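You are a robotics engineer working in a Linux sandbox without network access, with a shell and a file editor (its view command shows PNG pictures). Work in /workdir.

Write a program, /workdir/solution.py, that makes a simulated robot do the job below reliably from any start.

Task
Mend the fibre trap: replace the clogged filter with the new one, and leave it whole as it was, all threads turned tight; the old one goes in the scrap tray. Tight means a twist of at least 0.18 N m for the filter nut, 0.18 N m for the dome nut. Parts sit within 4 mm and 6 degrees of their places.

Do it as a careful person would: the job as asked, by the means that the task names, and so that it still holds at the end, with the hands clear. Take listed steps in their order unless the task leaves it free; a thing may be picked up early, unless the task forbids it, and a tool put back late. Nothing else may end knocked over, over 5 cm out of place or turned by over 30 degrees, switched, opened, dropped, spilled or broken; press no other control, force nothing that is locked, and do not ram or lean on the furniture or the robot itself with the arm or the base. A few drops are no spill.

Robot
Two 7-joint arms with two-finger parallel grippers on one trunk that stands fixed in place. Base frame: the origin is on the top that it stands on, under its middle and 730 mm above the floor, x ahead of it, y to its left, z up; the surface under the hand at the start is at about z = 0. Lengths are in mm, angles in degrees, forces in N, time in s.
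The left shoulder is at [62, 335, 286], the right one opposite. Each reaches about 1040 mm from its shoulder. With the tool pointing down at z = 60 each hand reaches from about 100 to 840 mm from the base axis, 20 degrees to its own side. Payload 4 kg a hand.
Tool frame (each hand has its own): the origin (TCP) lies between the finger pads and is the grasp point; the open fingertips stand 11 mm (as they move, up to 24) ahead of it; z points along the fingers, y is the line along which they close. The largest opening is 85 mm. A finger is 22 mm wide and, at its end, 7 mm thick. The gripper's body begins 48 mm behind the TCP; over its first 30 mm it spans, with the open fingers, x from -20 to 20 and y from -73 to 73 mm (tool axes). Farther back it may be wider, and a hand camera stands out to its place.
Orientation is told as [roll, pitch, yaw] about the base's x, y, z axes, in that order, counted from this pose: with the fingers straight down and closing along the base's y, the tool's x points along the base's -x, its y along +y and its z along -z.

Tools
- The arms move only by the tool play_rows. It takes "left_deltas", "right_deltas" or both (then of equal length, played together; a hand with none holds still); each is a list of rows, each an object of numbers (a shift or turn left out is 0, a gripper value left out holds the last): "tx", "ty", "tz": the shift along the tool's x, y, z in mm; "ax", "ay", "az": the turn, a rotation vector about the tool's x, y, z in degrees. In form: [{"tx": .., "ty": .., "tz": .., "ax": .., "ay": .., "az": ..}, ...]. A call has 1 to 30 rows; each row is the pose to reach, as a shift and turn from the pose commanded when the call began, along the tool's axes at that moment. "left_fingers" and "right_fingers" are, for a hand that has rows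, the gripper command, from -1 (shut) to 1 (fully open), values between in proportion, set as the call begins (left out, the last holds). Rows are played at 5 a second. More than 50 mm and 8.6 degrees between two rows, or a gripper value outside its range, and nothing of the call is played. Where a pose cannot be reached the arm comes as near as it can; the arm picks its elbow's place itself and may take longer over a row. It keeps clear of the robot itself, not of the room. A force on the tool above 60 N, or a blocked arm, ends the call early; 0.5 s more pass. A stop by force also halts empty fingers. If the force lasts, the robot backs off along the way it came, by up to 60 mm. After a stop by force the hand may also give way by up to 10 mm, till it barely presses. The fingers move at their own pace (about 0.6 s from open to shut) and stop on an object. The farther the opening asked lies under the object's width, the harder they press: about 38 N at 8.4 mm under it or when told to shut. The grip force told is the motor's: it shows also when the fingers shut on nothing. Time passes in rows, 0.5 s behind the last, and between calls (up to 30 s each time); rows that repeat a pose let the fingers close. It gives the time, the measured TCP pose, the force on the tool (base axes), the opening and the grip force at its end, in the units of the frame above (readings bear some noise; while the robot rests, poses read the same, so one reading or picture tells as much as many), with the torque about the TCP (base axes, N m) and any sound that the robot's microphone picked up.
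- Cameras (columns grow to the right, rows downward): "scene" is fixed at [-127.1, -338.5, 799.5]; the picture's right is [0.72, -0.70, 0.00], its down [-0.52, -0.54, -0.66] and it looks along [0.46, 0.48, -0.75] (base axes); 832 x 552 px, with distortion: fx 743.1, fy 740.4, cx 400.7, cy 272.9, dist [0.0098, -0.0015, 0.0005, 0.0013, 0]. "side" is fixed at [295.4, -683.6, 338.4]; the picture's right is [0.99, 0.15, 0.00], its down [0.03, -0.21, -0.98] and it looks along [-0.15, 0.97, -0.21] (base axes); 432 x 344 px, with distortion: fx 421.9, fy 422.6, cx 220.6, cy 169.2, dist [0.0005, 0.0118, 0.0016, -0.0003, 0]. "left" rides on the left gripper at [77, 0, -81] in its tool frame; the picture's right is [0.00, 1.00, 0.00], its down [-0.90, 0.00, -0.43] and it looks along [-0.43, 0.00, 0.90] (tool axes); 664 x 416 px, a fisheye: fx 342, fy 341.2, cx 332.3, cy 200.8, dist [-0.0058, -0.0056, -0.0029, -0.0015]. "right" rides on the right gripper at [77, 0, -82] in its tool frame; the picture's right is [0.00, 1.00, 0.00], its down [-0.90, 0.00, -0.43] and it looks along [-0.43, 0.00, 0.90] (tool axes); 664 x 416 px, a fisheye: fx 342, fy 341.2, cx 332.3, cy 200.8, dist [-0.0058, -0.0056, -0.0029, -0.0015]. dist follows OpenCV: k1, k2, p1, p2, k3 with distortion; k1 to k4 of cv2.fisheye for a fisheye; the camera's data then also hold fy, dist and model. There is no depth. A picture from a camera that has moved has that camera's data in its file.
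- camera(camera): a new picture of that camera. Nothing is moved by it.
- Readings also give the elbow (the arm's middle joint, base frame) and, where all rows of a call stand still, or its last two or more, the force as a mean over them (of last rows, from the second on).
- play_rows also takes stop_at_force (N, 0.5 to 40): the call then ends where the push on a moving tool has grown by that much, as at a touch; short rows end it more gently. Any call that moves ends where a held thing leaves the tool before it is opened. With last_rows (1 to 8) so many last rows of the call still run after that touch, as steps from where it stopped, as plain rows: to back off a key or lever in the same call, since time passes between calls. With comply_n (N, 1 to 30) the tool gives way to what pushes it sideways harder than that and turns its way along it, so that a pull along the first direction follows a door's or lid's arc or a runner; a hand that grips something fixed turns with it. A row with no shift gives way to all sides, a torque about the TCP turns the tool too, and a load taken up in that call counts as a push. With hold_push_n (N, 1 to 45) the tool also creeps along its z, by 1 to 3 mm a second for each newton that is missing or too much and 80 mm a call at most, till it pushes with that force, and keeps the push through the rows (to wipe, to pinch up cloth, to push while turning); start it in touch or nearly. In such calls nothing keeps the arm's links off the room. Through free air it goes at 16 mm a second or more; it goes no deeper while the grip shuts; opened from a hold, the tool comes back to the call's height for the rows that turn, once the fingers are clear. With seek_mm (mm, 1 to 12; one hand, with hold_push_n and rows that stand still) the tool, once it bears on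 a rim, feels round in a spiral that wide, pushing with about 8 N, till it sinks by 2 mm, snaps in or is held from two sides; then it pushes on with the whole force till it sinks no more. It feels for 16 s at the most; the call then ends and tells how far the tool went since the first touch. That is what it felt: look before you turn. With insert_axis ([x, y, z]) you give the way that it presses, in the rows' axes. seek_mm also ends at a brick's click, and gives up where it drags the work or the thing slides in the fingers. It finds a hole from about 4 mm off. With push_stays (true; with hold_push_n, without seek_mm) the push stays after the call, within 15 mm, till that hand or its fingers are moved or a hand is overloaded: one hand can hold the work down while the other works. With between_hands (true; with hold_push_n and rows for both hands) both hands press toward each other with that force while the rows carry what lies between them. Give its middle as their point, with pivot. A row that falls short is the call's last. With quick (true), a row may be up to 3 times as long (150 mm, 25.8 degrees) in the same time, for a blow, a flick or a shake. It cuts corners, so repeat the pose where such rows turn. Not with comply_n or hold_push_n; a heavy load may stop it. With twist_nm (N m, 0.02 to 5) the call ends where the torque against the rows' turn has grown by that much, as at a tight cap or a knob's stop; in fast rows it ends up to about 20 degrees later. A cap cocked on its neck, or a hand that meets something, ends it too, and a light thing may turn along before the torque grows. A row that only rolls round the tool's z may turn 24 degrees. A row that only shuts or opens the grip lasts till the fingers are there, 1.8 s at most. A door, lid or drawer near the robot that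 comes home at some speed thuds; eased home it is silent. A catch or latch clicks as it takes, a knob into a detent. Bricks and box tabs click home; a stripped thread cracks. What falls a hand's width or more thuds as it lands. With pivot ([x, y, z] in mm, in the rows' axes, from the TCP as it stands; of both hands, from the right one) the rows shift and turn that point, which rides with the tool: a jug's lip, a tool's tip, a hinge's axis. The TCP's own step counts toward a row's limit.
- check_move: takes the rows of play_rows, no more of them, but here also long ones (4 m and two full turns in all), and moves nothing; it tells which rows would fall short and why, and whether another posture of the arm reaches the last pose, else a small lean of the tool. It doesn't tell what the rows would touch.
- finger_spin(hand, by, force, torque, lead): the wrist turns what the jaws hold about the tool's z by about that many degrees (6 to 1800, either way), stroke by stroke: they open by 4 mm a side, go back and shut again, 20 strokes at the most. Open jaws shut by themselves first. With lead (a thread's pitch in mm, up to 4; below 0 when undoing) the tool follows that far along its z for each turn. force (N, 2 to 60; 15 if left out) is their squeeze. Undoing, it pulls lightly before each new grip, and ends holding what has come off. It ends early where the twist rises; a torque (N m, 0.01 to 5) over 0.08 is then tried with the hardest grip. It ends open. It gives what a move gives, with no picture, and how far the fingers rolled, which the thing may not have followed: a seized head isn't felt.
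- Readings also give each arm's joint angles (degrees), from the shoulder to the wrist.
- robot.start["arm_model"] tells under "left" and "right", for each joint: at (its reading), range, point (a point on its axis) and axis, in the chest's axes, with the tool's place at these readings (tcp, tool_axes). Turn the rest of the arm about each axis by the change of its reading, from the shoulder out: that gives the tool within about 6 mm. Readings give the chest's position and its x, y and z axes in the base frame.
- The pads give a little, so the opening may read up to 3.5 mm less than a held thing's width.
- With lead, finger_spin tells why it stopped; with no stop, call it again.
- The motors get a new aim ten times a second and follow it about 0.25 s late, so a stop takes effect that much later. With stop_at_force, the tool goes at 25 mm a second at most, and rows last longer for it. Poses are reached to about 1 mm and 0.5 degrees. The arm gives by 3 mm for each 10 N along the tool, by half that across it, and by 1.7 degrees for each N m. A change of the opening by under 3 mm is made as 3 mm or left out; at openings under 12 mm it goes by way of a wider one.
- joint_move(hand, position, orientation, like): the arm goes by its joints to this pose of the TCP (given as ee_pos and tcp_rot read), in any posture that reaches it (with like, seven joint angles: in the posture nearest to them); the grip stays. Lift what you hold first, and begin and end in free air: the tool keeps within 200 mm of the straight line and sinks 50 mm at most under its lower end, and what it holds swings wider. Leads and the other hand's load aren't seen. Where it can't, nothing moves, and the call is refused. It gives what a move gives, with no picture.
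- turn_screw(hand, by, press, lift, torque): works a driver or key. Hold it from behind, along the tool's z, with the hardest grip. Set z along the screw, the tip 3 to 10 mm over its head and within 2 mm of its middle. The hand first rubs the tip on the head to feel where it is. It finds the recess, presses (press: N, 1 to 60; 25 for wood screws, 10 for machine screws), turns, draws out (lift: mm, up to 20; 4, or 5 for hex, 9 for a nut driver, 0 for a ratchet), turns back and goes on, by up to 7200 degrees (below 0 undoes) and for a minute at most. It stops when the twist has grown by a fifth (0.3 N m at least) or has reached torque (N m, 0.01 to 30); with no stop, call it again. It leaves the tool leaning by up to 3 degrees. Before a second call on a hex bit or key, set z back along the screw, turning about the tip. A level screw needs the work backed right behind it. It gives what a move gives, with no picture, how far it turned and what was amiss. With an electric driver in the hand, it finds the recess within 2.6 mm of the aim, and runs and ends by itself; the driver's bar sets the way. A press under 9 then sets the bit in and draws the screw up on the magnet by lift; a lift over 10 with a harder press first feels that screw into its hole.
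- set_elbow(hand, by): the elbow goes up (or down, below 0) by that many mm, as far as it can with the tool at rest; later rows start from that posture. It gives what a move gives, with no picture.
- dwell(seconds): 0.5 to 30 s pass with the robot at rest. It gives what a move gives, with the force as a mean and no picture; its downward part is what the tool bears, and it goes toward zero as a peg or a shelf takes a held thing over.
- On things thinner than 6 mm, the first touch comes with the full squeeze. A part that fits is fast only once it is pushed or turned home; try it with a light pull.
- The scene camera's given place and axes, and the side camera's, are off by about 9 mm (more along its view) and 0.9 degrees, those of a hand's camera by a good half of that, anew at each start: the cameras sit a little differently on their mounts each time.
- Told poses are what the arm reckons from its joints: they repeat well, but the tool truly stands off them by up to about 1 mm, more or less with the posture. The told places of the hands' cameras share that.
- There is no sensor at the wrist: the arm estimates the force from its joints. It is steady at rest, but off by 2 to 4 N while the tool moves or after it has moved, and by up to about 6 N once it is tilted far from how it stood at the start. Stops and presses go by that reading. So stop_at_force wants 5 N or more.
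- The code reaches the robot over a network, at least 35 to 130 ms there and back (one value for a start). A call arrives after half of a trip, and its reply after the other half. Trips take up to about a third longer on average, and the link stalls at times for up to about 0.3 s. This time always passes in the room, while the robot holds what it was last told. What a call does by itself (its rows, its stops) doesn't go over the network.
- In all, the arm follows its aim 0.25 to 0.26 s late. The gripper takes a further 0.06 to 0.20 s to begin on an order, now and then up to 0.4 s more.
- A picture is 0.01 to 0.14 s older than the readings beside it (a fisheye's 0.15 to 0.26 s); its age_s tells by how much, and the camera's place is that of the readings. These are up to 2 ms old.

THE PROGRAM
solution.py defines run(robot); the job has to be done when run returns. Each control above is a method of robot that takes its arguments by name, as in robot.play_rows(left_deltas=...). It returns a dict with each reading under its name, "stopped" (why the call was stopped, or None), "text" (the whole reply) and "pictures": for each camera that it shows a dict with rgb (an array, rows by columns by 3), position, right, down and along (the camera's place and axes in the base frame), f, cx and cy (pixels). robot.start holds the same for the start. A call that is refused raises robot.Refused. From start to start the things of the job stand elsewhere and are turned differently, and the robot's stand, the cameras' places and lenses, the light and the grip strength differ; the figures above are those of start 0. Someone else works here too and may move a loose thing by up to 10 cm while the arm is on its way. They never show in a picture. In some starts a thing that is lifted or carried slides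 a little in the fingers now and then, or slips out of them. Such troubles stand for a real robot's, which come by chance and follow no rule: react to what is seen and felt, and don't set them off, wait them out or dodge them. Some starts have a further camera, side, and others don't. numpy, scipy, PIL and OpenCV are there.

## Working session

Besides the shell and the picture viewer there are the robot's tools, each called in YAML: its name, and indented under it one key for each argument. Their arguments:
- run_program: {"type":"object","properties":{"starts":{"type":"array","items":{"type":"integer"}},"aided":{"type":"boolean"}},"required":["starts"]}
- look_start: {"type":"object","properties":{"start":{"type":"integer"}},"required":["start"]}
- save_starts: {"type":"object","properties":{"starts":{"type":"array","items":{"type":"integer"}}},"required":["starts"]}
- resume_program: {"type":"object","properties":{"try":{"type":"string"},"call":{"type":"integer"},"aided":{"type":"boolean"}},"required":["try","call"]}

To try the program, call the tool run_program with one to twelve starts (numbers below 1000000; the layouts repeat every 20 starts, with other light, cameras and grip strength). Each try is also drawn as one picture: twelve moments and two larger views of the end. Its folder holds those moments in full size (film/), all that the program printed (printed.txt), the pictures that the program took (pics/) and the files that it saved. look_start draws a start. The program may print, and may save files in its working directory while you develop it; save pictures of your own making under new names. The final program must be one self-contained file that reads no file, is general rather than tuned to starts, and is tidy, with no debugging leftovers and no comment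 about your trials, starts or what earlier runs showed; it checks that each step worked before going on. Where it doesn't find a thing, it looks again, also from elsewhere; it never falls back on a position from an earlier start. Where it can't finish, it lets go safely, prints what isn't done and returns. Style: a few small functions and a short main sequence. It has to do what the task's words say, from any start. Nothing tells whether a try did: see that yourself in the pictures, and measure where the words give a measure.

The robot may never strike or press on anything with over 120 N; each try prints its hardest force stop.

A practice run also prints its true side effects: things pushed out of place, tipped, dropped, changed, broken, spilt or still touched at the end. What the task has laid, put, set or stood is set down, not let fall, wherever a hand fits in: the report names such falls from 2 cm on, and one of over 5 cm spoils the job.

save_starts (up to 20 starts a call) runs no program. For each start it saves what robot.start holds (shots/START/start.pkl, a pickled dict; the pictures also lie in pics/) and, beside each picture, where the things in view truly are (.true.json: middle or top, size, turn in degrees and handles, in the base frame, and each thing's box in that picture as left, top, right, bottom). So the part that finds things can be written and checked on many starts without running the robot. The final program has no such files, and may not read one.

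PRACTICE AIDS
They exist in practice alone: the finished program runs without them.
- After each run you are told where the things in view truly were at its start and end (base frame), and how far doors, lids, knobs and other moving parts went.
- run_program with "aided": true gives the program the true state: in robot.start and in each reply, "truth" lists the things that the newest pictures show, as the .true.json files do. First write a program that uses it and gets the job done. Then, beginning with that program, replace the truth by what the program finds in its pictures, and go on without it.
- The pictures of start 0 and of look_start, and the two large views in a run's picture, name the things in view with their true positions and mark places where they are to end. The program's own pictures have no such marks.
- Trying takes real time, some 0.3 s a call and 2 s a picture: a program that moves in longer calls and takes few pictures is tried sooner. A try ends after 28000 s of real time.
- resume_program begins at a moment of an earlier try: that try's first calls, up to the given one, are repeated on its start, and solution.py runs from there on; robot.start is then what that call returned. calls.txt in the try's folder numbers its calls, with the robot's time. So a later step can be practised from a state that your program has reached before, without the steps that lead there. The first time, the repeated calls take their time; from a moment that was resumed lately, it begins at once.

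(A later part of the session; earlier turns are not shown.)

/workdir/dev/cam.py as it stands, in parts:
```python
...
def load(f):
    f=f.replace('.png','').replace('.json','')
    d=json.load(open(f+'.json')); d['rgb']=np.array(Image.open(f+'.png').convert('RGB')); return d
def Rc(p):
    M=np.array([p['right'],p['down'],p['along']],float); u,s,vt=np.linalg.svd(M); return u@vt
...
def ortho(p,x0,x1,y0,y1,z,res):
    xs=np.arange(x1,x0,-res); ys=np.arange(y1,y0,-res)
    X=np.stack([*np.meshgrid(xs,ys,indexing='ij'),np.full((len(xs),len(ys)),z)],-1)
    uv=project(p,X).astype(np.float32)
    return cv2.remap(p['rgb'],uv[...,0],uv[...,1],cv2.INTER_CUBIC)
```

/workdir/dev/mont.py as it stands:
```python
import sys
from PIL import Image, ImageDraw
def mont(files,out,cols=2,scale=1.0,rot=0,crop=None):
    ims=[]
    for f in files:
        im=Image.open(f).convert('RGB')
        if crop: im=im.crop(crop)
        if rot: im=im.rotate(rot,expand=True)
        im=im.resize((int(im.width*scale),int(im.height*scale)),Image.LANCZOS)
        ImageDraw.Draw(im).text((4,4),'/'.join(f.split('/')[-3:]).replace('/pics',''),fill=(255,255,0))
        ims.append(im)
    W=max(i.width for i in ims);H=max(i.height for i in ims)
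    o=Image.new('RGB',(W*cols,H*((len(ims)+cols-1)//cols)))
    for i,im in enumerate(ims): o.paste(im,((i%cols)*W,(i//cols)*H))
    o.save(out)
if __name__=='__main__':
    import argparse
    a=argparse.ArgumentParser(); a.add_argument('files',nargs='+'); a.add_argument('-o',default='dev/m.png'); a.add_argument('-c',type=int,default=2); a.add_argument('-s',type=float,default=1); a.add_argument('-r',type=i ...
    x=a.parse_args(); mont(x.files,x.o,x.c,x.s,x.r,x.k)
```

run_program:
  starts: [3,7,12,19]
  aided: true

```text
start 3: the program ran to its end; ended at 153 s after 71 calls; force stops 0; side effects: none; picture: runs/016_start3/film.png
truly, at the start (base frame, mm): new filter middle [129.0, -193.0, 34.0], turned -176.0 degrees; foam sleeve middle [287.0, -70.0, 51.0], turned -90.0 degrees; filter lid middle [287.0, -70.0, 92.0], turned -90.0 degrees; trap dome middle [287.0, -70.0, 106.0], turned -90.0 degrees; filter nut middle [287.0, -70.0, 105.0], turned -90.0 degrees; dome nut middle [287.0, 18.0, 63.0], turned -90.0 degrees; dome nut middle [287.0, -158.0, 63.0], turned -90.0 degrees; scrap tray top [274.0, 129.0, 4.0], turned -102.0 degrees; fibre trap leaflet middle [489.0, -67.0, 133.0], turned -97.0 degrees; clamp bar middle [297.0, -427.0, 21.0], turned 0.0 degrees; clamp bar middle [297.0, -475.0, 21.0], turned 0.0 degrees; heating strip middle [297.0, -520.0, 19.0], turned 0.0 degrees; strip holder middle [297.0, -493.0, 9.0], turned -90.0 degrees; insulating bar middle [297.0, -562.0, 25.0], turned 0.0 degrees; scrap tray middle [274.0, 129.0, 15.0], turned -102.0 degrees
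truly, at the end (base frame, mm): new filter middle [129.0, -193.0, 34.0], turned -176.0 degrees; foam sleeve middle [287.0, -70.0, 51.0], turned -90.0 degrees; filter lid middle [287.0, -70.0, 92.0], turned -90.0 degrees; trap dome middle [287.0, -70.0, 106.0], turned -90.0 degrees; filter nut middle [287.0, -70.0, 105.0], turned -90.0 degrees; dome nut middle [287.0, 18.0, 63.0], turned -90.0 degrees; dome nut middle [287.0, -158.0, 63.0], turned -90.0 degrees; scrap tray top [274.0, 129.0, 4.0], turned -102.0 degrees
0]} -> [287.1, -69.9, 339.5] [-0.3, -0.2, 9.6] F[-0.6, 0.6, 1.6] Tz -0.08 gap 85.2/0.1 j[-11, 95, 139]
     [38.4, 5.3, -11.7, 95.0, 1.4, 79.8, 139.4] [93.1, -311.0, 705.0]
#54 camera right
#55 t120.0 R joint_move {'position': [287.0, -70.0, 205.0], 'orientation': [0, 0, 9.666858371439048], 'like': [49.666858371439, 15, 0, 105, 0, 60, 140.0]} -> [286.7, -69.9, 204.8] [0.0, 0.0, 9.6] F[-0.2, 0.0, 1.6] Tz 0.12 gap 85.2/0.1 j[-2, 113, 140]
     [46.4, 12.3, -2.7, 113.2, 0.7, 54.5, 140.1] [125.9, -268.9, 697.2]
#57 camera right
#58 t125.3 R joint_move {'position': [287.0, -70.0, 205.0], 'orientation': [0, 0, -60.33314162856101], 'like': [49.666858371439, 15, 0, 105, 0, 60, 70.0]} -> [287.2, -69.9, 204.4] [-0.3, 0.0, -60.2] F[-0.8, 0.7, 1.3] Tz 0.08 gap 85.2/0.0 j[0, 113, 71]
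     [48.0, 12.5, -0.7, 113.0, 0.1, 54.7, 71.1] [125.0, -266.0, 697.0]
#60 camera right
#61 t130.7 R joint_move {'position': [287.0, -70.0, 205.0], 'orientation': [0, 0, -130.333141628561], 'like': [49.666858371439, 15, 0, 105, 0, 60, 0.0]} -> [287.1, -70.3, 204.6] [-0.1, -0.2, -130.4] F[-1.2, 0.6, 0.3] Tz -0.06 gap 85.2/0.0 j[-5, 112, 0]
     [43.9, 12.6, -5.6, 112.9, 1.4, 54.8, -0.6] [129.0, -271.1, 697.0]
#63 camera right
#64 t136.0 R joint_move {'position': [287.0, -70.0, 205.0], 'orientation': [0, 0, 159.666858371439], 'like': [49.666858371439, 15, 0, 105, 0, 60, -70.0]} -> [287.2, -70.6, 204.8] [0.0, 0.1, 159.9] F[-0.7, 0.1, 1.8] Tz -0.02 gap 85.2/0.1 j[-4, 113, -70]
     [45.1, 12.3, -4.3, 113.3, 1.2, 54.3, -70.1] [127.1, -270.0, 697.0]
#66 camera right
#67 t141.2 R joint_move {'position': [287.0, -70.0, 205.0], 'orientation': [0, 0, 89.66685837143899], 'like': [49.666858371439, 15, 0, 105, 0, 60, -140.0]} -> [287.1, -70.3, 205.1] [0.2, 0.0, 89.9] F[-1.5, 0.0, 0.8] Tz -0.01 gap 85.2/0.0 j[6, 113, -136]
     [53.8, 12.2, 6.4, 113.3, -1.9, 54.7, -136.5] [117.0, -261.0, 697.0]
#69 camera right
#70 t150.0 R joint_move {'position': [287.0, -70.0, 340.0], 'orientation': [0, 0, -130.333141628561], 'like': [49.666858371439, 15, 0, 105, 0, 60, 0.0]} -> [287.1, -70.2, 340.1] [0.2, 0.1, -130.3] F[-0.7, 0.2, 0.4] Tz 0.08 gap 85.2/0.0 j[-6, 95, 0]
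     [43.1, 5.0, -6.3, 95.2, 0.7, 79.7, 0.2] [90.0, -309.1, 705.1]
#71 t152.8 R joint_move {'position': [482.0, -335.0, 800], 'orientation': [0, 65, 180], 'like': [0, -5, 0, 50, 0, 70, 0]} -> [482.0, -335.2, 799.9] [-0.6, 64.7, 179.7] F[0.0, 4.0, 0.4] Tz -0.72 gap 85.2/0.1 j[2, 52, 1]
     [0.2, -9.7, 2.0, 52.3, -1.9, 72.7, 1.5] [-11.0, -336.0, 700.9]

start 7: the program ran to its end; ended at 160 s after 71 calls; force stops 0; side effects: none; picture: runs/016_start7/film.png
truly, at the start (base frame, mm): new filter middle [223.0, -278.0, 34.0], turned -16.0 degrees; foam sleeve middle [237.0, -20.0, 51.0], turned -90.0 degrees; filter lid middle [237.0, -20.0, 92.0], turned -90.0 degrees; trap dome middle [237.0, -20.0, 106.0], turned -90.0 degrees; filter nut middle [237.0, -20.0, 105.0], turned -90.0 degrees; dome nut middle [237.0, 68.0, 63.0], turned -90.0 degrees; dome nut middle [237.0, -108.0, 63.0], turned -90.0 degrees; scrap tray top [374.0, 275.0, 4.0], turned -125.0 degrees; fibre trap leaflet middle [494.0, -84.0, 133.0], turned -99.0 degrees; clamp bar middle [247.0, -377.0, 21.0], turned 0.0 degrees; scrap tray middle [374.0, 275.0, 15.0], turned -125.0 degrees; clamp bar middle [247.0, -425.0, 21.0], turned 0.0 degrees; heating strip middle [247.0, -470.0, 19.0], turned 0.0 degrees; strip holder middle [247.0, -443.0, 9.0], turned -90.0 degrees; insulating bar middle [247.0, -512.0, 25.0], turned 0.0 degrees
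truly, at the end (base frame, mm): new filter middle [223.0, -278.0, 34.0], turned -16.0 degrees; foam sleeve middle [237.0, -20.0, 51.0], turned -90.0 degrees; filter lid middle [237.0, -20.0, 92.0], turned -90.0 degrees; trap dome middle [237.0, -20.0, 106.0], turned -90.0 degrees; filter nut middle [237.0, -20.0, 105.0], turned -90.0 degrees; dome nut middle [237.0, 68.0, 63.0], turned -90.0 degrees; dome nut middle [237.0, -108.0, 63.0], turned -90.0 degrees; scrap tray top [374.0, 275.0, 4.0], turned -125.0 degrees
0.0, 20.7] F[0.1, 2.0, 0.4] Tz 0.06 gap 85.1/0.0 j[-14, 93, 138]
     [47.4, 7.0, -14.4, 93.3, 1.6, 79.8, 138.8] [97.9, -297.0, 704.0]
#54 camera right
#55 t124.8 R joint_move {'position': [237.0, -20.0, 205.0], 'orientation': [0, 0, 20.945395900922904], 'like': [60.94539590092286, 15, 0, 105, 0, 60, 140.0]} -> [237.4, -20.6, 204.9] [0.1, 0.1, 21.1] F[2.1, 2.3, -0.1] Tz 0.06 gap 85.1/0.0 j[-4, 111, 140]
     [56.6, 13.8, -4.0, 111.2, 1.0, 55.0, 140.1] [119.0, -249.9, 695.0]
#57 camera right
#58 t130.4 R joint_move {'position': [237.0, -20.0, 205.0], 'orientation': [0, 0, -49.05460409907715], 'like': [60.94539590092286, 15, 0, 105, 0, 60, 70.0]} -> [237.3, -20.2, 204.6] [-0.1, 0.0, -49.1] F[1.5, 1.6, 1.5] Tz -0.05 gap 85.1/0.0 j[-3, 111, 69]
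     [56.9, 13.9, -3.8, 111.1, 1.0, 55.1, 69.9] [120.1, -249.0, 693.9]
#60 camera right
#61 t136.1 R joint_move {'position': [237.0, -20.0, 205.0], 'orientation': [0, 0, -119.05460409907715], 'like': [60.94539590092286, 15, 0, 105, 0, 60, 0.0]} -> [236.9, -19.5, 205.2] [-0.1, -0.2, -119.1] F[2.6, -0.2, 1.4] Tz -0.03 gap 85.1/0.1 j[0, 111, 0]
     [59.7, 13.9, -0.5, 111.0, 0.1, 55.3, 0.7] [115.9, -246.1, 693.9]
#63 camera right
#64 t141.7 R joint_move {'position': [237.0, -20.0, 205.0], 'orientation': [0, 0, 170.94539590092285], 'like': [60.94539590092286, 15, 0, 105, 0, 60, -70.00000000000001]} -> [237.0, -20.0, 204.9] [-0.2, -0.1, 171.2] F[1.5, 0.4, 1.1] Tz -0.23 gap 85.1/0.0 j[-3, 111, -69]
     [57.2, 13.7, -3.3, 111.4, 0.7, 54.8, -69.7] [117.8, -249.0, 695.1]
#66 camera right
#67 t147.1 R joint_move {'position': [237.0, -20.0, 205.0], 'orientation': [0, 0, 100.94539590092285], 'like': [60.94539590092286, 15, 0, 105, 0, 60, -140.0]} -> [236.9, -19.6, 204.7] [-0.2, 0.1, 101.2] F[2.4, 1.2, 1.4] Tz -0.12 gap 85.1/0.1 j[8, 111, -136]
     [66.9, 13.6, 8.0, 111.6, -2.0, 54.9, -136.7] [103.9, -241.2, 695.1]
#69 camera right
#70 t156.1 R joint_move {'position': [237.0, -20.0, 340.0], 'orientation': [0, 0, -119.05460409907715], 'like': [60.94539590092286, 15, 0, 105, 0, 60, 0.0]} -> [237.6, -19.9, 340.5] [-0.2, 0.0, -119.2] F[1.0, 0.6, 1.1] Tz -0.02 gap 85.1/0.1 j[-2, 93, 0]
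     [57.9, 6.5, -2.3, 93.4, 0.1, 80.1, 0.7] [89.9, -293.0, 703.9]
#71 t159.6 R joint_move {'position': [482.0, -335.0, 800], 'orientation': [0, 65, 180], 'like': [0, -5, 0, 50, 0, 70, 0]} -> [481.6, -335.2, 799.8] [-0.5, 65.0, 179.6] F[2.0, 0.2, -2.1] Tz -0.27 gap 85.1/0.0 j[2, 52, 1]
     [1.0, -10.0, 2.3, 52.9, -1.2, 72.1, 1.1] [-13.1, -337.1, 700.0]

start 12: the program ran to its end; ended at 155 s after 71 calls; force stops 0; side effects: none; picture: runs/016_start12/film.png
truly, at the start (base frame, mm): new filter middle [414.0, -201.0, 34.0], turned 3.0 degrees; foam sleeve middle [287.0, -20.0, 51.0], turned -90.0 degrees; filter lid middle [287.0, -20.0, 92.0], turned -90.0 degrees; trap dome middle [287.0, -20.0, 106.0], turned -90.0 degrees; filter nut middle [287.0, -20.0, 105.0], turned -90.0 degrees; dome nut middle [287.0, 68.0, 63.0], turned -90.0 degrees; dome nut middle [287.0, -108.0, 63.0], turned -90.0 degrees; scrap tray top [221.0, 202.0, 4.0], turned -29.0 degrees; fibre trap leaflet middle [506.0, 74.0, 133.0], turned -77.0 degrees; scrap tray middle [221.0, 202.0, 15.0], turned -29.0 degrees; clamp bar middle [297.0, -377.0, 21.0], turned 0.0 degrees; clamp bar middle [297.0, -425.0, 21.0], turned 0.0 degrees; strip holder middle [297.0, -443.0, 9.0], turned -90.0 degrees; heating strip middle [297.0, -470.0, 19.0], turned 0.0 degrees
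truly, at the end (base frame, mm): new filter middle [414.0, -201.0, 34.0], turned 3.0 degrees; foam sleeve middle [287.0, -20.0, 51.0], turned -90.0 degrees; filter lid middle [287.0, -20.0, 92.0], turned -90.0 degrees; trap dome middle [287.0, -20.0, 106.0], turned -90.0 degrees; filter nut middle [287.0, -20.0, 105.0], turned -90.0 degrees; dome nut middle [287.0, 68.0, 63.0], turned -90.0 degrees; dome nut middle [287.0, -108.0, 63.0], turned -90.0 degrees; scrap tray top [221.0, 202.0, 4.0], turned -29.0 degrees
0.0, 14.4] F[-1.0, -0.9, -1.6] Tz -0.05 gap 85.1/0.1 j[-14, 88, 138]
     [41.7, 10.8, -14.5, 88.8, 2.6, 80.7, 138.0] [121.0, -283.1, 698.9]
#54 camera right
#55 t121.0 R joint_move {'position': [287.0, -20.0, 205.0], 'orientation': [0, 0, 14.462322208025626], 'like': [54.46232220802562, 15, 0, 105, 0, 60, 140.0]} -> [287.3, -19.7, 204.7] [0.1, 0.0, 14.3] F[-1.8, -0.6, -1.1] Tz 0.09 gap 85.1/0.1 j[-3, 106, 139]
     [50.9, 17.1, -3.4, 106.6, 1.1, 56.4, 139.6] [142.0, -237.8, 688.0]
#57 camera right
#58 t126.5 R joint_move {'position': [287.0, -20.0, 205.0], 'orientation': [0, 0, -55.537677791974374], 'like': [54.46232220802562, 15, 0, 105, 0, 60, 70.0]} -> [287.5, -20.1, 204.6] [-0.2, 0.1, -55.7] F[-0.3, -1.2, -1.1] Tz -0.18 gap 85.1/0.1 j[0, 106, 70]
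     [53.3, 17.0, -0.3, 106.6, -0.1, 56.5, 70.8] [138.0, -234.0, 688.1]
#60 camera right
#61 t131.9 R joint_move {'position': [287.0, -20.0, 205.0], 'orientation': [0, 0, -125.53767779197437], 'like': [54.46232220802562, 15, 0, 105, 0, 60, 0.0]} -> [287.0, -20.2, 204.9] [0.1, 0.0, -125.7] F[0.0, 0.0, -1.8] Tz -0.02 gap 85.1/0.1 j[0, 106, 0]
     [53.4, 16.9, -0.4, 106.7, 0.3, 56.4, 0.4] [136.9, -235.0, 688.0]
#63 camera right
#64 t137.3 R joint_move {'position': [287.0, -20.0, 205.0], 'orientation': [0, 0, 164.46232220802563], 'like': [54.46232220802562, 15, 0, 105, 0, 60, -70.0]} -> [287.2, -20.2, 205.2] [-0.1, 0.0, 164.5] F[-0.9, -0.9, -0.9] Tz -0.07 gap 85.1/0.0 j[0, 106, -69]
     [53.6, 16.8, 0.1, 106.8, -0.1, 56.3, -69.0] [136.0, -235.0, 689.0]
#66 camera right
#67 t142.8 R joint_move {'position': [287.0, -20.0, 205.0], 'orientation': [0, 0, 94.46232220802563], 'like': [54.46232220802562, 15, 0, 105, 0, 60, -140.0]} -> [287.1, -19.9, 204.7] [-0.3, 0.0, 94.8] F[-0.7, 1.2, -2.1] Tz -0.04 gap 85.1/0.1 j[1, 106, -138]
     [55.0, 16.8, 1.6, 106.9, -0.3, 56.2, -138.6] [134.0, -233.3, 689.0]
#69 camera right
#70 t151.7 R joint_move {'position': [287.0, -20.0, 340.0], 'orientation': [0, 0, -125.53767779197437], 'like': [54.46232220802562, 15, 0, 105, 0, 60, 0.0]} -> [287.4, -19.9, 340.4] [0.1, -0.1, -125.5] F[0.3, 0.9, -0.2] Tz -0.12 gap 85.1/0.1 j[-4, 88, 0]
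     [50.1, 10.4, -4.3, 88.8, 0.8, 80.9, 0.0] [111.9, -275.9, 700.1]
#71 t154.8 R joint_move {'position': [482.0, -335.0, 800], 'orientation': [0, 65, 180], 'like': [0, -5, 0, 50, 0, 70, 0]} -> [481.7, -335.3, 800.6] [0.2, 64.9, -180.0] F[-0.9, 1.1, 0.2] Tz -0.12 gap 85.1/0.0 j[1, 52, 1]
     [0.6, -9.8, 1.7, 52.5, -0.7, 72.4, 1.0] [-12.1, -336.1, 700.0]

start 19: the program ran to its end; ended at 154 s after 71 calls; force stops 0; side effects: none; picture: runs/016_start19/film.png
truly, at the start (base frame, mm): new filter middle [376.0, -86.0, 34.0], turned -176.0 degrees; foam sleeve middle [337.0, 80.0, 51.0], turned -90.0 degrees; filter lid middle [337.0, 80.0, 92.0], turned -90.0 degrees; trap dome middle [337.0, 80.0, 106.0], turned -90.0 degrees; filter nut middle [337.0, 80.0, 105.0], turned -90.0 degrees; dome nut middle [337.0, 168.0, 63.0], turned -90.0 degrees; dome nut middle [337.0, -8.0, 63.0], turned -90.0 degrees; scrap tray top [485.0, 361.0, 4.0], turned -101.0 degrees; fibre trap leaflet middle [557.0, 23.0, 133.0], turned -98.0 degrees; scrap tray middle [485.0, 361.0, 15.0], turned -101.0 degrees; clamp bar middle [347.0, -277.0, 21.0], turned 0.0 degrees; clamp bar middle [347.0, -325.0, 21.0], turned 0.0 degrees; strip holder middle [347.0, -343.0, 9.0], turned -90.0 degrees; heating strip middle [347.0, -370.0, 19.0], turned 0.0 degrees
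truly, at the end (base frame, mm): new filter middle [376.0, -86.0, 34.0], turned -176.0 degrees; foam sleeve middle [337.0, 80.0, 51.0], turned -90.0 degrees; filter lid middle [337.0, 80.0, 92.0], turned -90.0 degrees; trap dome middle [337.0, 80.0, 106.0], turned -90.0 degrees; filter nut middle [337.0, 80.0, 105.0], turned -90.0 degrees; dome nut middle [337.0, 168.0, 63.0], turned -90.0 degrees; dome nut middle [337.0, -8.0, 63.0], turned -90.0 degrees; scrap tray top [485.0, 361.0, 4.0], turned -101.0 degrees
80.3, 339.8] [-0.1, 0.2, 16.4] F[-0.2, -1.4, 1.1] Tz 0.04 gap 85.3/0.0 j[-8, 67, 137]
     [50.8, 26.1, -8.5, 67.0, 3.7, 87.4, 137.7] [179.8, -190.9, 664.0]
#54 camera right
#55 t120.4 R joint_move {'position': [337.0, 80.0, 205.0], 'orientation': [0, 0, 16.469530332866952], 'like': [56.46953033286691, 15, 0, 105, 0, 60, 140.0]} -> [337.1, 79.8, 204.4] [0.0, -0.1, 16.3] F[1.5, -1.1, 1.9] Tz 0.14 gap 85.3/0.2 j[-9, 85, 135]
     [49.6, 30.6, -9.8, 85.2, 5.6, 64.6, 135.8] [202.0, -171.0, 647.8]
#57 camera right
#58 t125.3 R joint_move {'position': [337.0, 80.0, 205.0], 'orientation': [0, 0, -53.530469667133104], 'like': [56.46953033286691, 15, 0, 105, 0, 60, 70.0]} -> [337.3, 79.7, 204.8] [0.0, 0.1, -53.4] F[0.6, -2.0, 0.6] Tz 0.19 gap 85.3/0.1 j[7, 85, 74]
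     [60.2, 30.0, 7.0, 85.6, -4.0, 64.6, 74.2] [169.9, -149.9, 650.2]
#60 camera right
#61 t130.9 R joint_move {'position': [337.0, 80.0, 205.0], 'orientation': [0, 0, -123.5304696671331], 'like': [56.46953033286691, 15, 0, 105, 0, 60, 0.0]} -> [336.7, 79.9, 204.5] [-0.1, 0.0, -123.6] F[1.0, -1.1, 0.6] Tz 0.04 gap 85.3/0.0 j[0, 85, 0]
     [55.7, 30.1, -0.1, 85.5, -0.1, 64.3, 0.7] [183.0, -158.9, 650.0]
#63 camera right
#64 t135.9 R joint_move {'position': [337.0, 80.0, 205.0], 'orientation': [0, 0, 166.4695303328669], 'like': [56.46953033286691, 15, 0, 105, 0, 60, -70.00000000000001]} -> [336.6, 79.7, 204.6] [0.1, -0.2, 166.6] F[-0.5, -1.2, 0.8] Tz 0.01 gap 85.3/0.1 j[16, 85, -61]
     [65.8, 30.4, 16.0, 85.8, -9.0, 65.1, -61.5] [153.1, -137.1, 648.0]
#66 camera right
#67 t141.3 R joint_move {'position': [337.0, 80.0, 205.0], 'orientation': [0, 0, 96.4695303328669], 'like': [56.46953033286691, 15, 0, 105, 0, 60, -140.0]} -> [336.5, 80.0, 204.9] [-0.1, -0.1, 96.8] F[0.2, -0.6, 1.7] Tz 0.17 gap 85.3/0.0 j[16, 86, -131]
     [66.5, 30.3, 16.9, 86.1, -9.3, 64.9, -131.1] [150.0, -135.8, 648.1]
#69 camera right
#70 t150.3 R joint_move {'position': [337.0, 80.0, 340.0], 'orientation': [0, 0, -123.5304696671331], 'like': [56.46953033286691, 15, 0, 105, 0, 60, 0.0]} -> [337.4, 79.7, 340.4] [-0.1, 0.3, -123.5] F[1.1, -1.4, 0.0] Tz -0.14 gap 85.3/0.0 j[24, 68, 9]
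     [69.8, 25.8, 24.0, 68.4, -10.4, 87.5, 9.0] [130.0, -158.0, 662.9]
#71 t154.2 R joint_move {'position': [482.0, -335.0, 800], 'orientation': [0, 65, 180], 'like': [0, -5, 0, 50, 0, 70, 0]} -> [481.4, -335.2, 800.1] [-0.2, 64.6, 179.8] F[1.4, -0.4, 1.4] Tz 0.31 gap 85.3/0.0 j[1, 52, 1]
     [0.7, -9.7, 1.9, 52.1, -1.0, 72.9, 1.1] [-10.0, -335.9, 700.9]
```

```bash
cd /workdir; P=runs/016_start12/pics; ls $P | grep png | tr '\n' ' '; F=($(ls $P/*.png)); echo; python dev/mont.py $(ls $P/*_left.png | sed -n '2p;3p;5p;7p;8p;9p;10p;11p') $(ls $P/*_scene.png | tail -1) -c 3 -s 0.8 -o dev/m1.png
```

```text
000_left.png 000_right.png 000_scene.png 000_side.png 003_left.png 006_right.png 007_scene.png 012_left.png 016_left.png 020_left.png 024_left.png 028_left.png 031_left.png 035_left.png 039_left.png 043_left.png 047_left.png 056_right.png 060_right.png 064_right.png 068_right.png 071_right.png 075_right.png 079_right.png 082_right.png 086_right.png 089_right.png 
```

View /workdir/dev/m1.png

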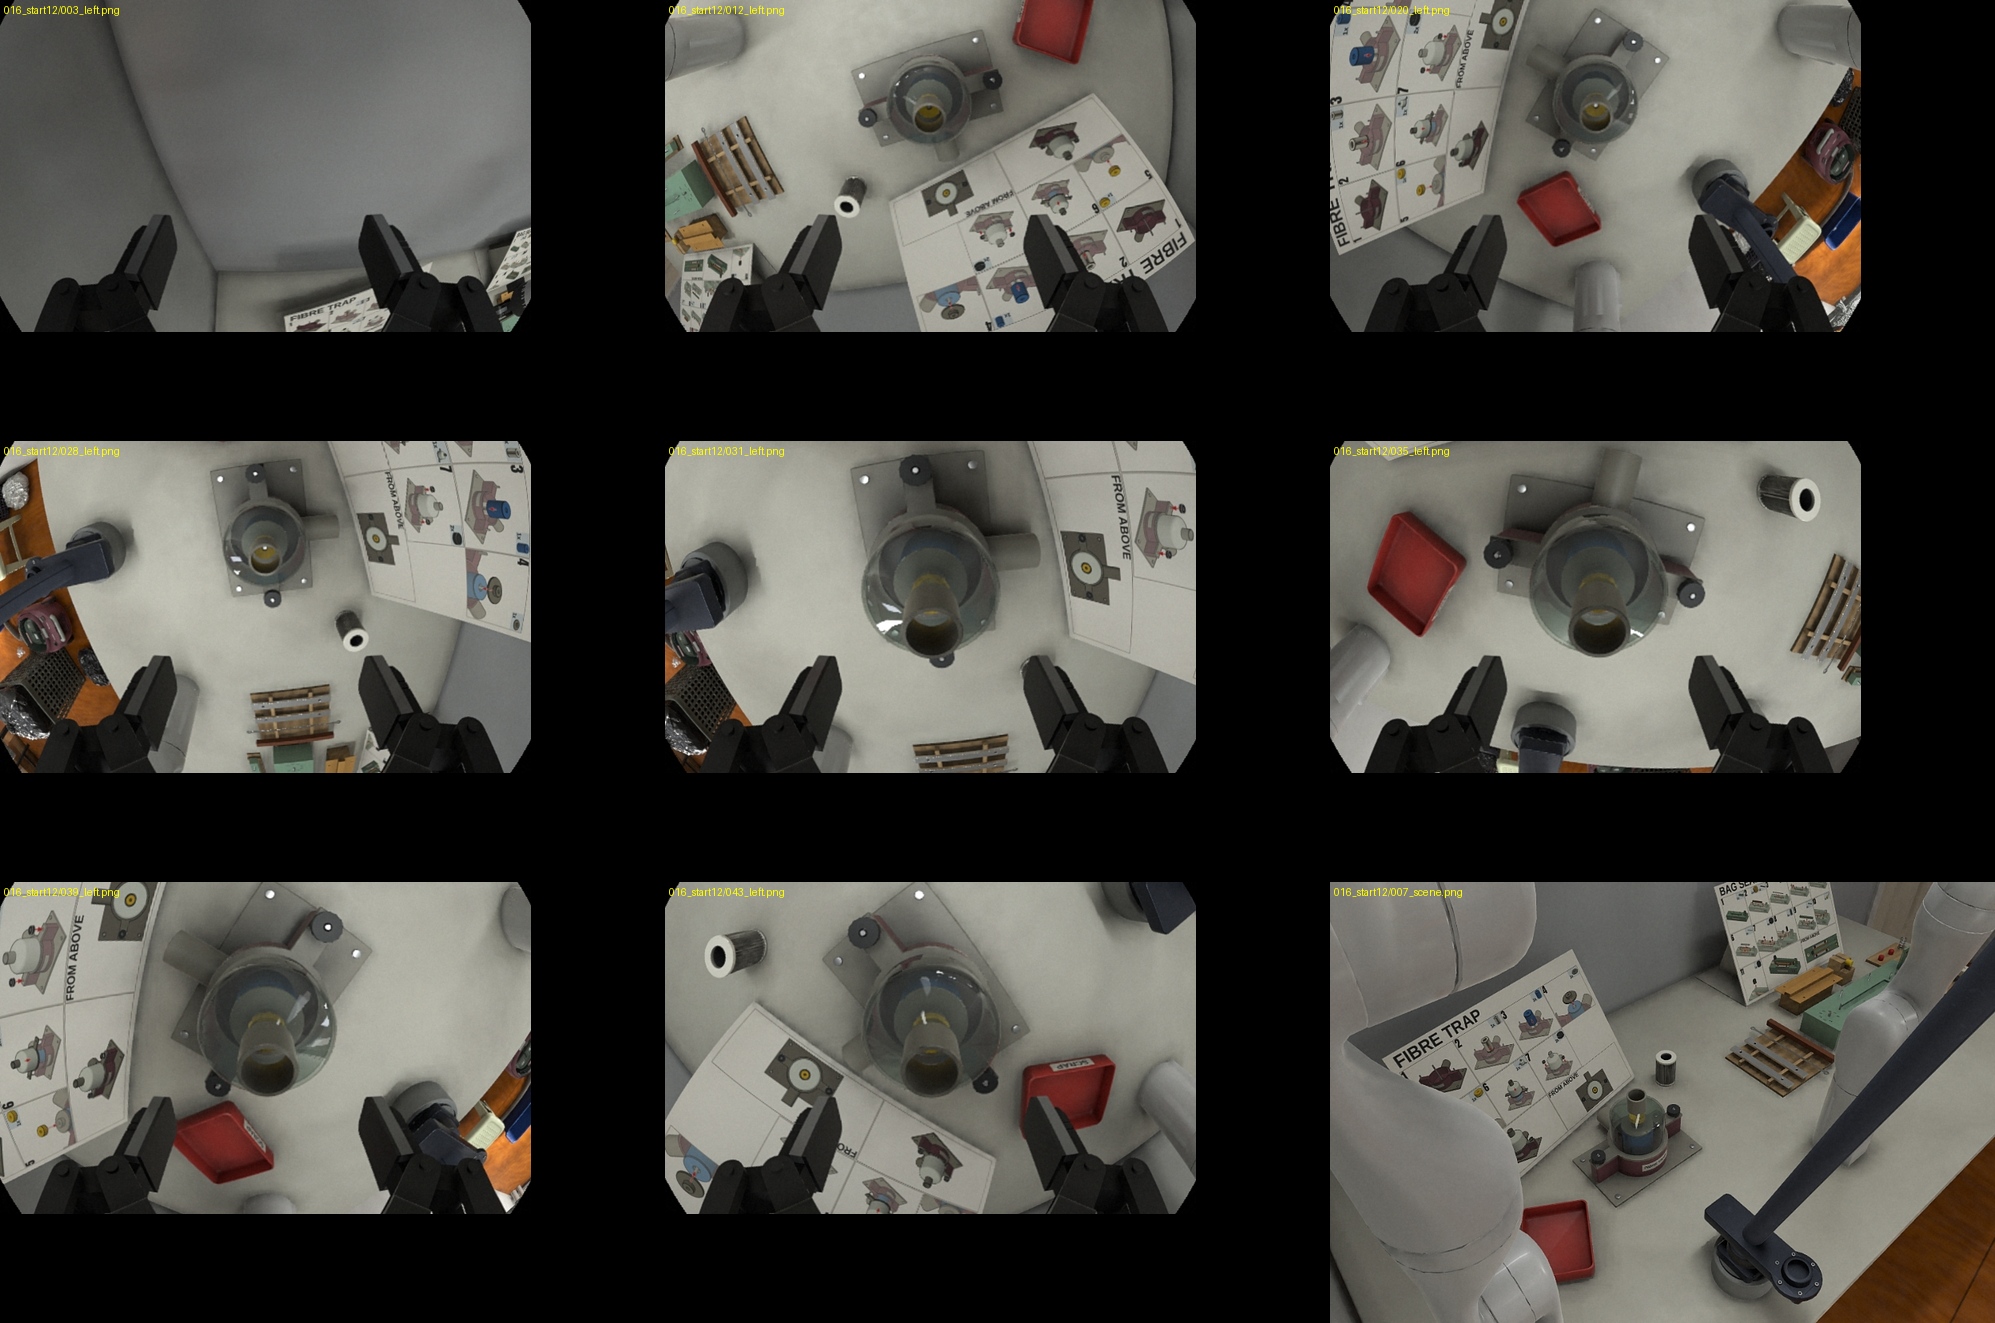

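```bash
cd /workdir; python - <<'EOF'
import glob,json,re,numpy as np,sys
sys.path.insert(0,'dev')
from cam import *
for r in ('004','005','006','007','008'):
    out=[]
    for f in sorted(glob.glob(f'runs/{r}_start0/pics/*.json')):
        d=json.load(open(f))
        if 'left' in f[-10:] or 'right' in f[-11:]:
            R=Rc(d); ty=R[0]; tz=0.9*R[2]-0.43*R[1]; tz/=np.linalg.norm(tz); tx=np.cross(ty,tz)
            tcp=np.array(d['position'])-77*tx+81*tz
            out.append('%s%s'%(f.split('/')[-1][:5],[int(round(v)) for v in tcp]))
    print(r,' '.join(out).replace(', ',','))
print(json.load(open('runs/015_start0/pics/948_left.json')))
EOF
```

```text
004 000_l[326,186,372] 000_r[369,-76,372] 018_r[238,119,82] 026_r[238,119,83] 035_r[238,119,83] 043_r[238,119,83] 052_r[238,119,83] 060_r[238,119,83] 069_r[238,119,84] 077_r[238,118,83] 086_r[238,119,84] 094_r[238,119,84] 103_r[238,119,84] 111_r[238,119,84] 119_r[238,118,84] 127_r[238,119,84] 135_r[238,119,84] 143_r[238,119,85] 151_r[238,119,84] 159_r[238,119,85] 167_r[238,119,85] 175_r[238,119,85] 183_r[238,119,86] 190_r[238,119,86] 198_r[238,119,87] 206_r[238,119,86] 214_r[238,119,86] 221_r[238,119,86] 229_r[238,119,87] 237_r[238,119,86] 244_r[239,119,87] 252_r[238,119,87] 257_r[238,119,102] 259_r[237,119,117]
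005 301_r[238,119,92] 303_r[238,119,100] 305_r[238,119,115]
006 307_r[238,120,115] 310_r[238,119,88] 313_r[238,119,88] 319_r[238,119,88] 324_r[238,119,88] 368_r[238,118,86] 372_r[238,119,86] 374_r[238,118,85] 376_r[238,119,86] 378_r[238,119,85] 380_r[238,119,85] 382_r[238,119,86] 385_r[238,119,86]
007 000_l[326,186,372] 000_r[369,-76,372] 008_r[238,119,81] 011_r[238,119,81] 013_r[238,119,81] 015_r[238,119,81] 017_r[238,119,81] 019_r[238,119,81] 022_r[238,119,81] 024_r[238,119,81] 026_r[238,119,81] 028_r[238,119,81] 030_r[238,119,81] 033_r[238,119,81] 035_r[238,119,81] 037_r[238,119,81] 039_r[238,119,81] 041_r[238,119,81] 044_r[238,119,81] 046_r[238,119,81] 048_r[238,119,81] 050_r[238,119,81] 052_r[238,119,81] 055_r[238,119,81] 058_r[239,118,83] 061_r[238,119,83] 063_r[238,119,83] 065_r[238,119,83] 067_r[238,119,83] 070_r[238,119,83] 072_r[238,119,83] 074_r[238,118,83] 076_r[238,118,83] 079_r[238,118,83] 081_r[238,119,83] 083_r[238,118,83] 085_r[238,119,83] 088_r[238,119,83] 090_r[238,119,83] 092_r[238,119,83] 094_r[238,118,83] 096_r[238,118,83] 099_r[238,118,83] 101_r[238,118,83] 103_r[238,118,83] 105_r[238,119,83]
008 000_l[326,186,372] 000_r[369,-76,372] 189_r[151,171,231] 193_r[151,171,27] 195_r[151,171,27] 197_r[151,171,67] 199_r[151,171,230] 204_l[236,-58,301] 206_l[235,-59,121] 374_l[138,-109,232] 377_l[137,-109,28] 379_l[137,-109,28] 381_l[136,-109,68] 383_l[140,-110,230]
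{'position': [249.8, -44.5, 223.4], 'right': [-0.9843, -0.1765, -0.0023], 'down': [-0.1604, 0.8893, 0.4282], 'along': [-0.0735, 0.422, -0.9036], 'f': 342.0, 'cx': 332.3, 'cy': 200.8, 'fy': 341.2, 'dist': [-0.0058, -0.0056, -0.0029, -0.0015], 'model': 'fisheye', 'age_s': 0.198}
```

```bash
cd /workdir; cat > dev/zoom.py <<'EOF'
import sys; sys.path.insert(0,'/workdir/dev')
from cam import *
def zoom(items, out='dev/m1.png', cols=4, size=400):
    tiles=[]
    for f,c,z,half,circ in items:
        p=load(f); res=2*half/size
        im=ortho(p,c[0]-half,c[0]+half,c[1]-half,c[1]+half,z,res)[:size,:size].astype(np.float32)
        im=(255*(im/max(60,np.percentile(im,99.5)))**0.6).clip(0,255).astype(np.uint8).copy()
        for k in range(-int(half//10),int(half//10)+1):
            u=int(size/2+k*10/res); cv2.line(im,(u,0),(u,8),(255,0,0),1); cv2.line(im,(0,u),(8,u),(255,0,0),1)
        cv2.putText(im,f[5:8]+f[f.rfind('/'):],(10,size-8),0,0.45,(255,255,0),1)
        tiles.append(im)
    while len(tiles)%cols: tiles.append(np.zeros_like(tiles[0]))
    Image.fromarray(np.vstack([np.hstack(tiles[i:i+cols]) for i in range(0,len(tiles),cols)])).save(out)
EOF
python - <<'EOF'
import sys; sys.path.insert(0,'/workdir/dev')
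from zoom import *
R='runs/0%s_start0/pics/%s'
zoom([(R%('07','008_right'),(237,118),70,30,0),(R%('08','206_left'),(237,-58),70,30,0),(R%('06','307_right'),(238,119),103,30,0),(R%('08','195_right'),(150,170),14,30,0),
(R%('09','428_left'),(237,30),112,30,0),(R%('14','847_left'),(238,30),186,30,0),(R%('12','627_left'),(303,191),82,40,0),(R%('12','705_left'),(238,29),184,40,0),
(R%('09','397_left'),(237,30),161,30,0),(R%('09','402_left'),(237,-58),80,30,0),(R%('11','593_left'),(295,-162),68,40,0),(R%('11','562_left'),(237,30),82,40,0)])
EOF
```

```text
(no output)
```

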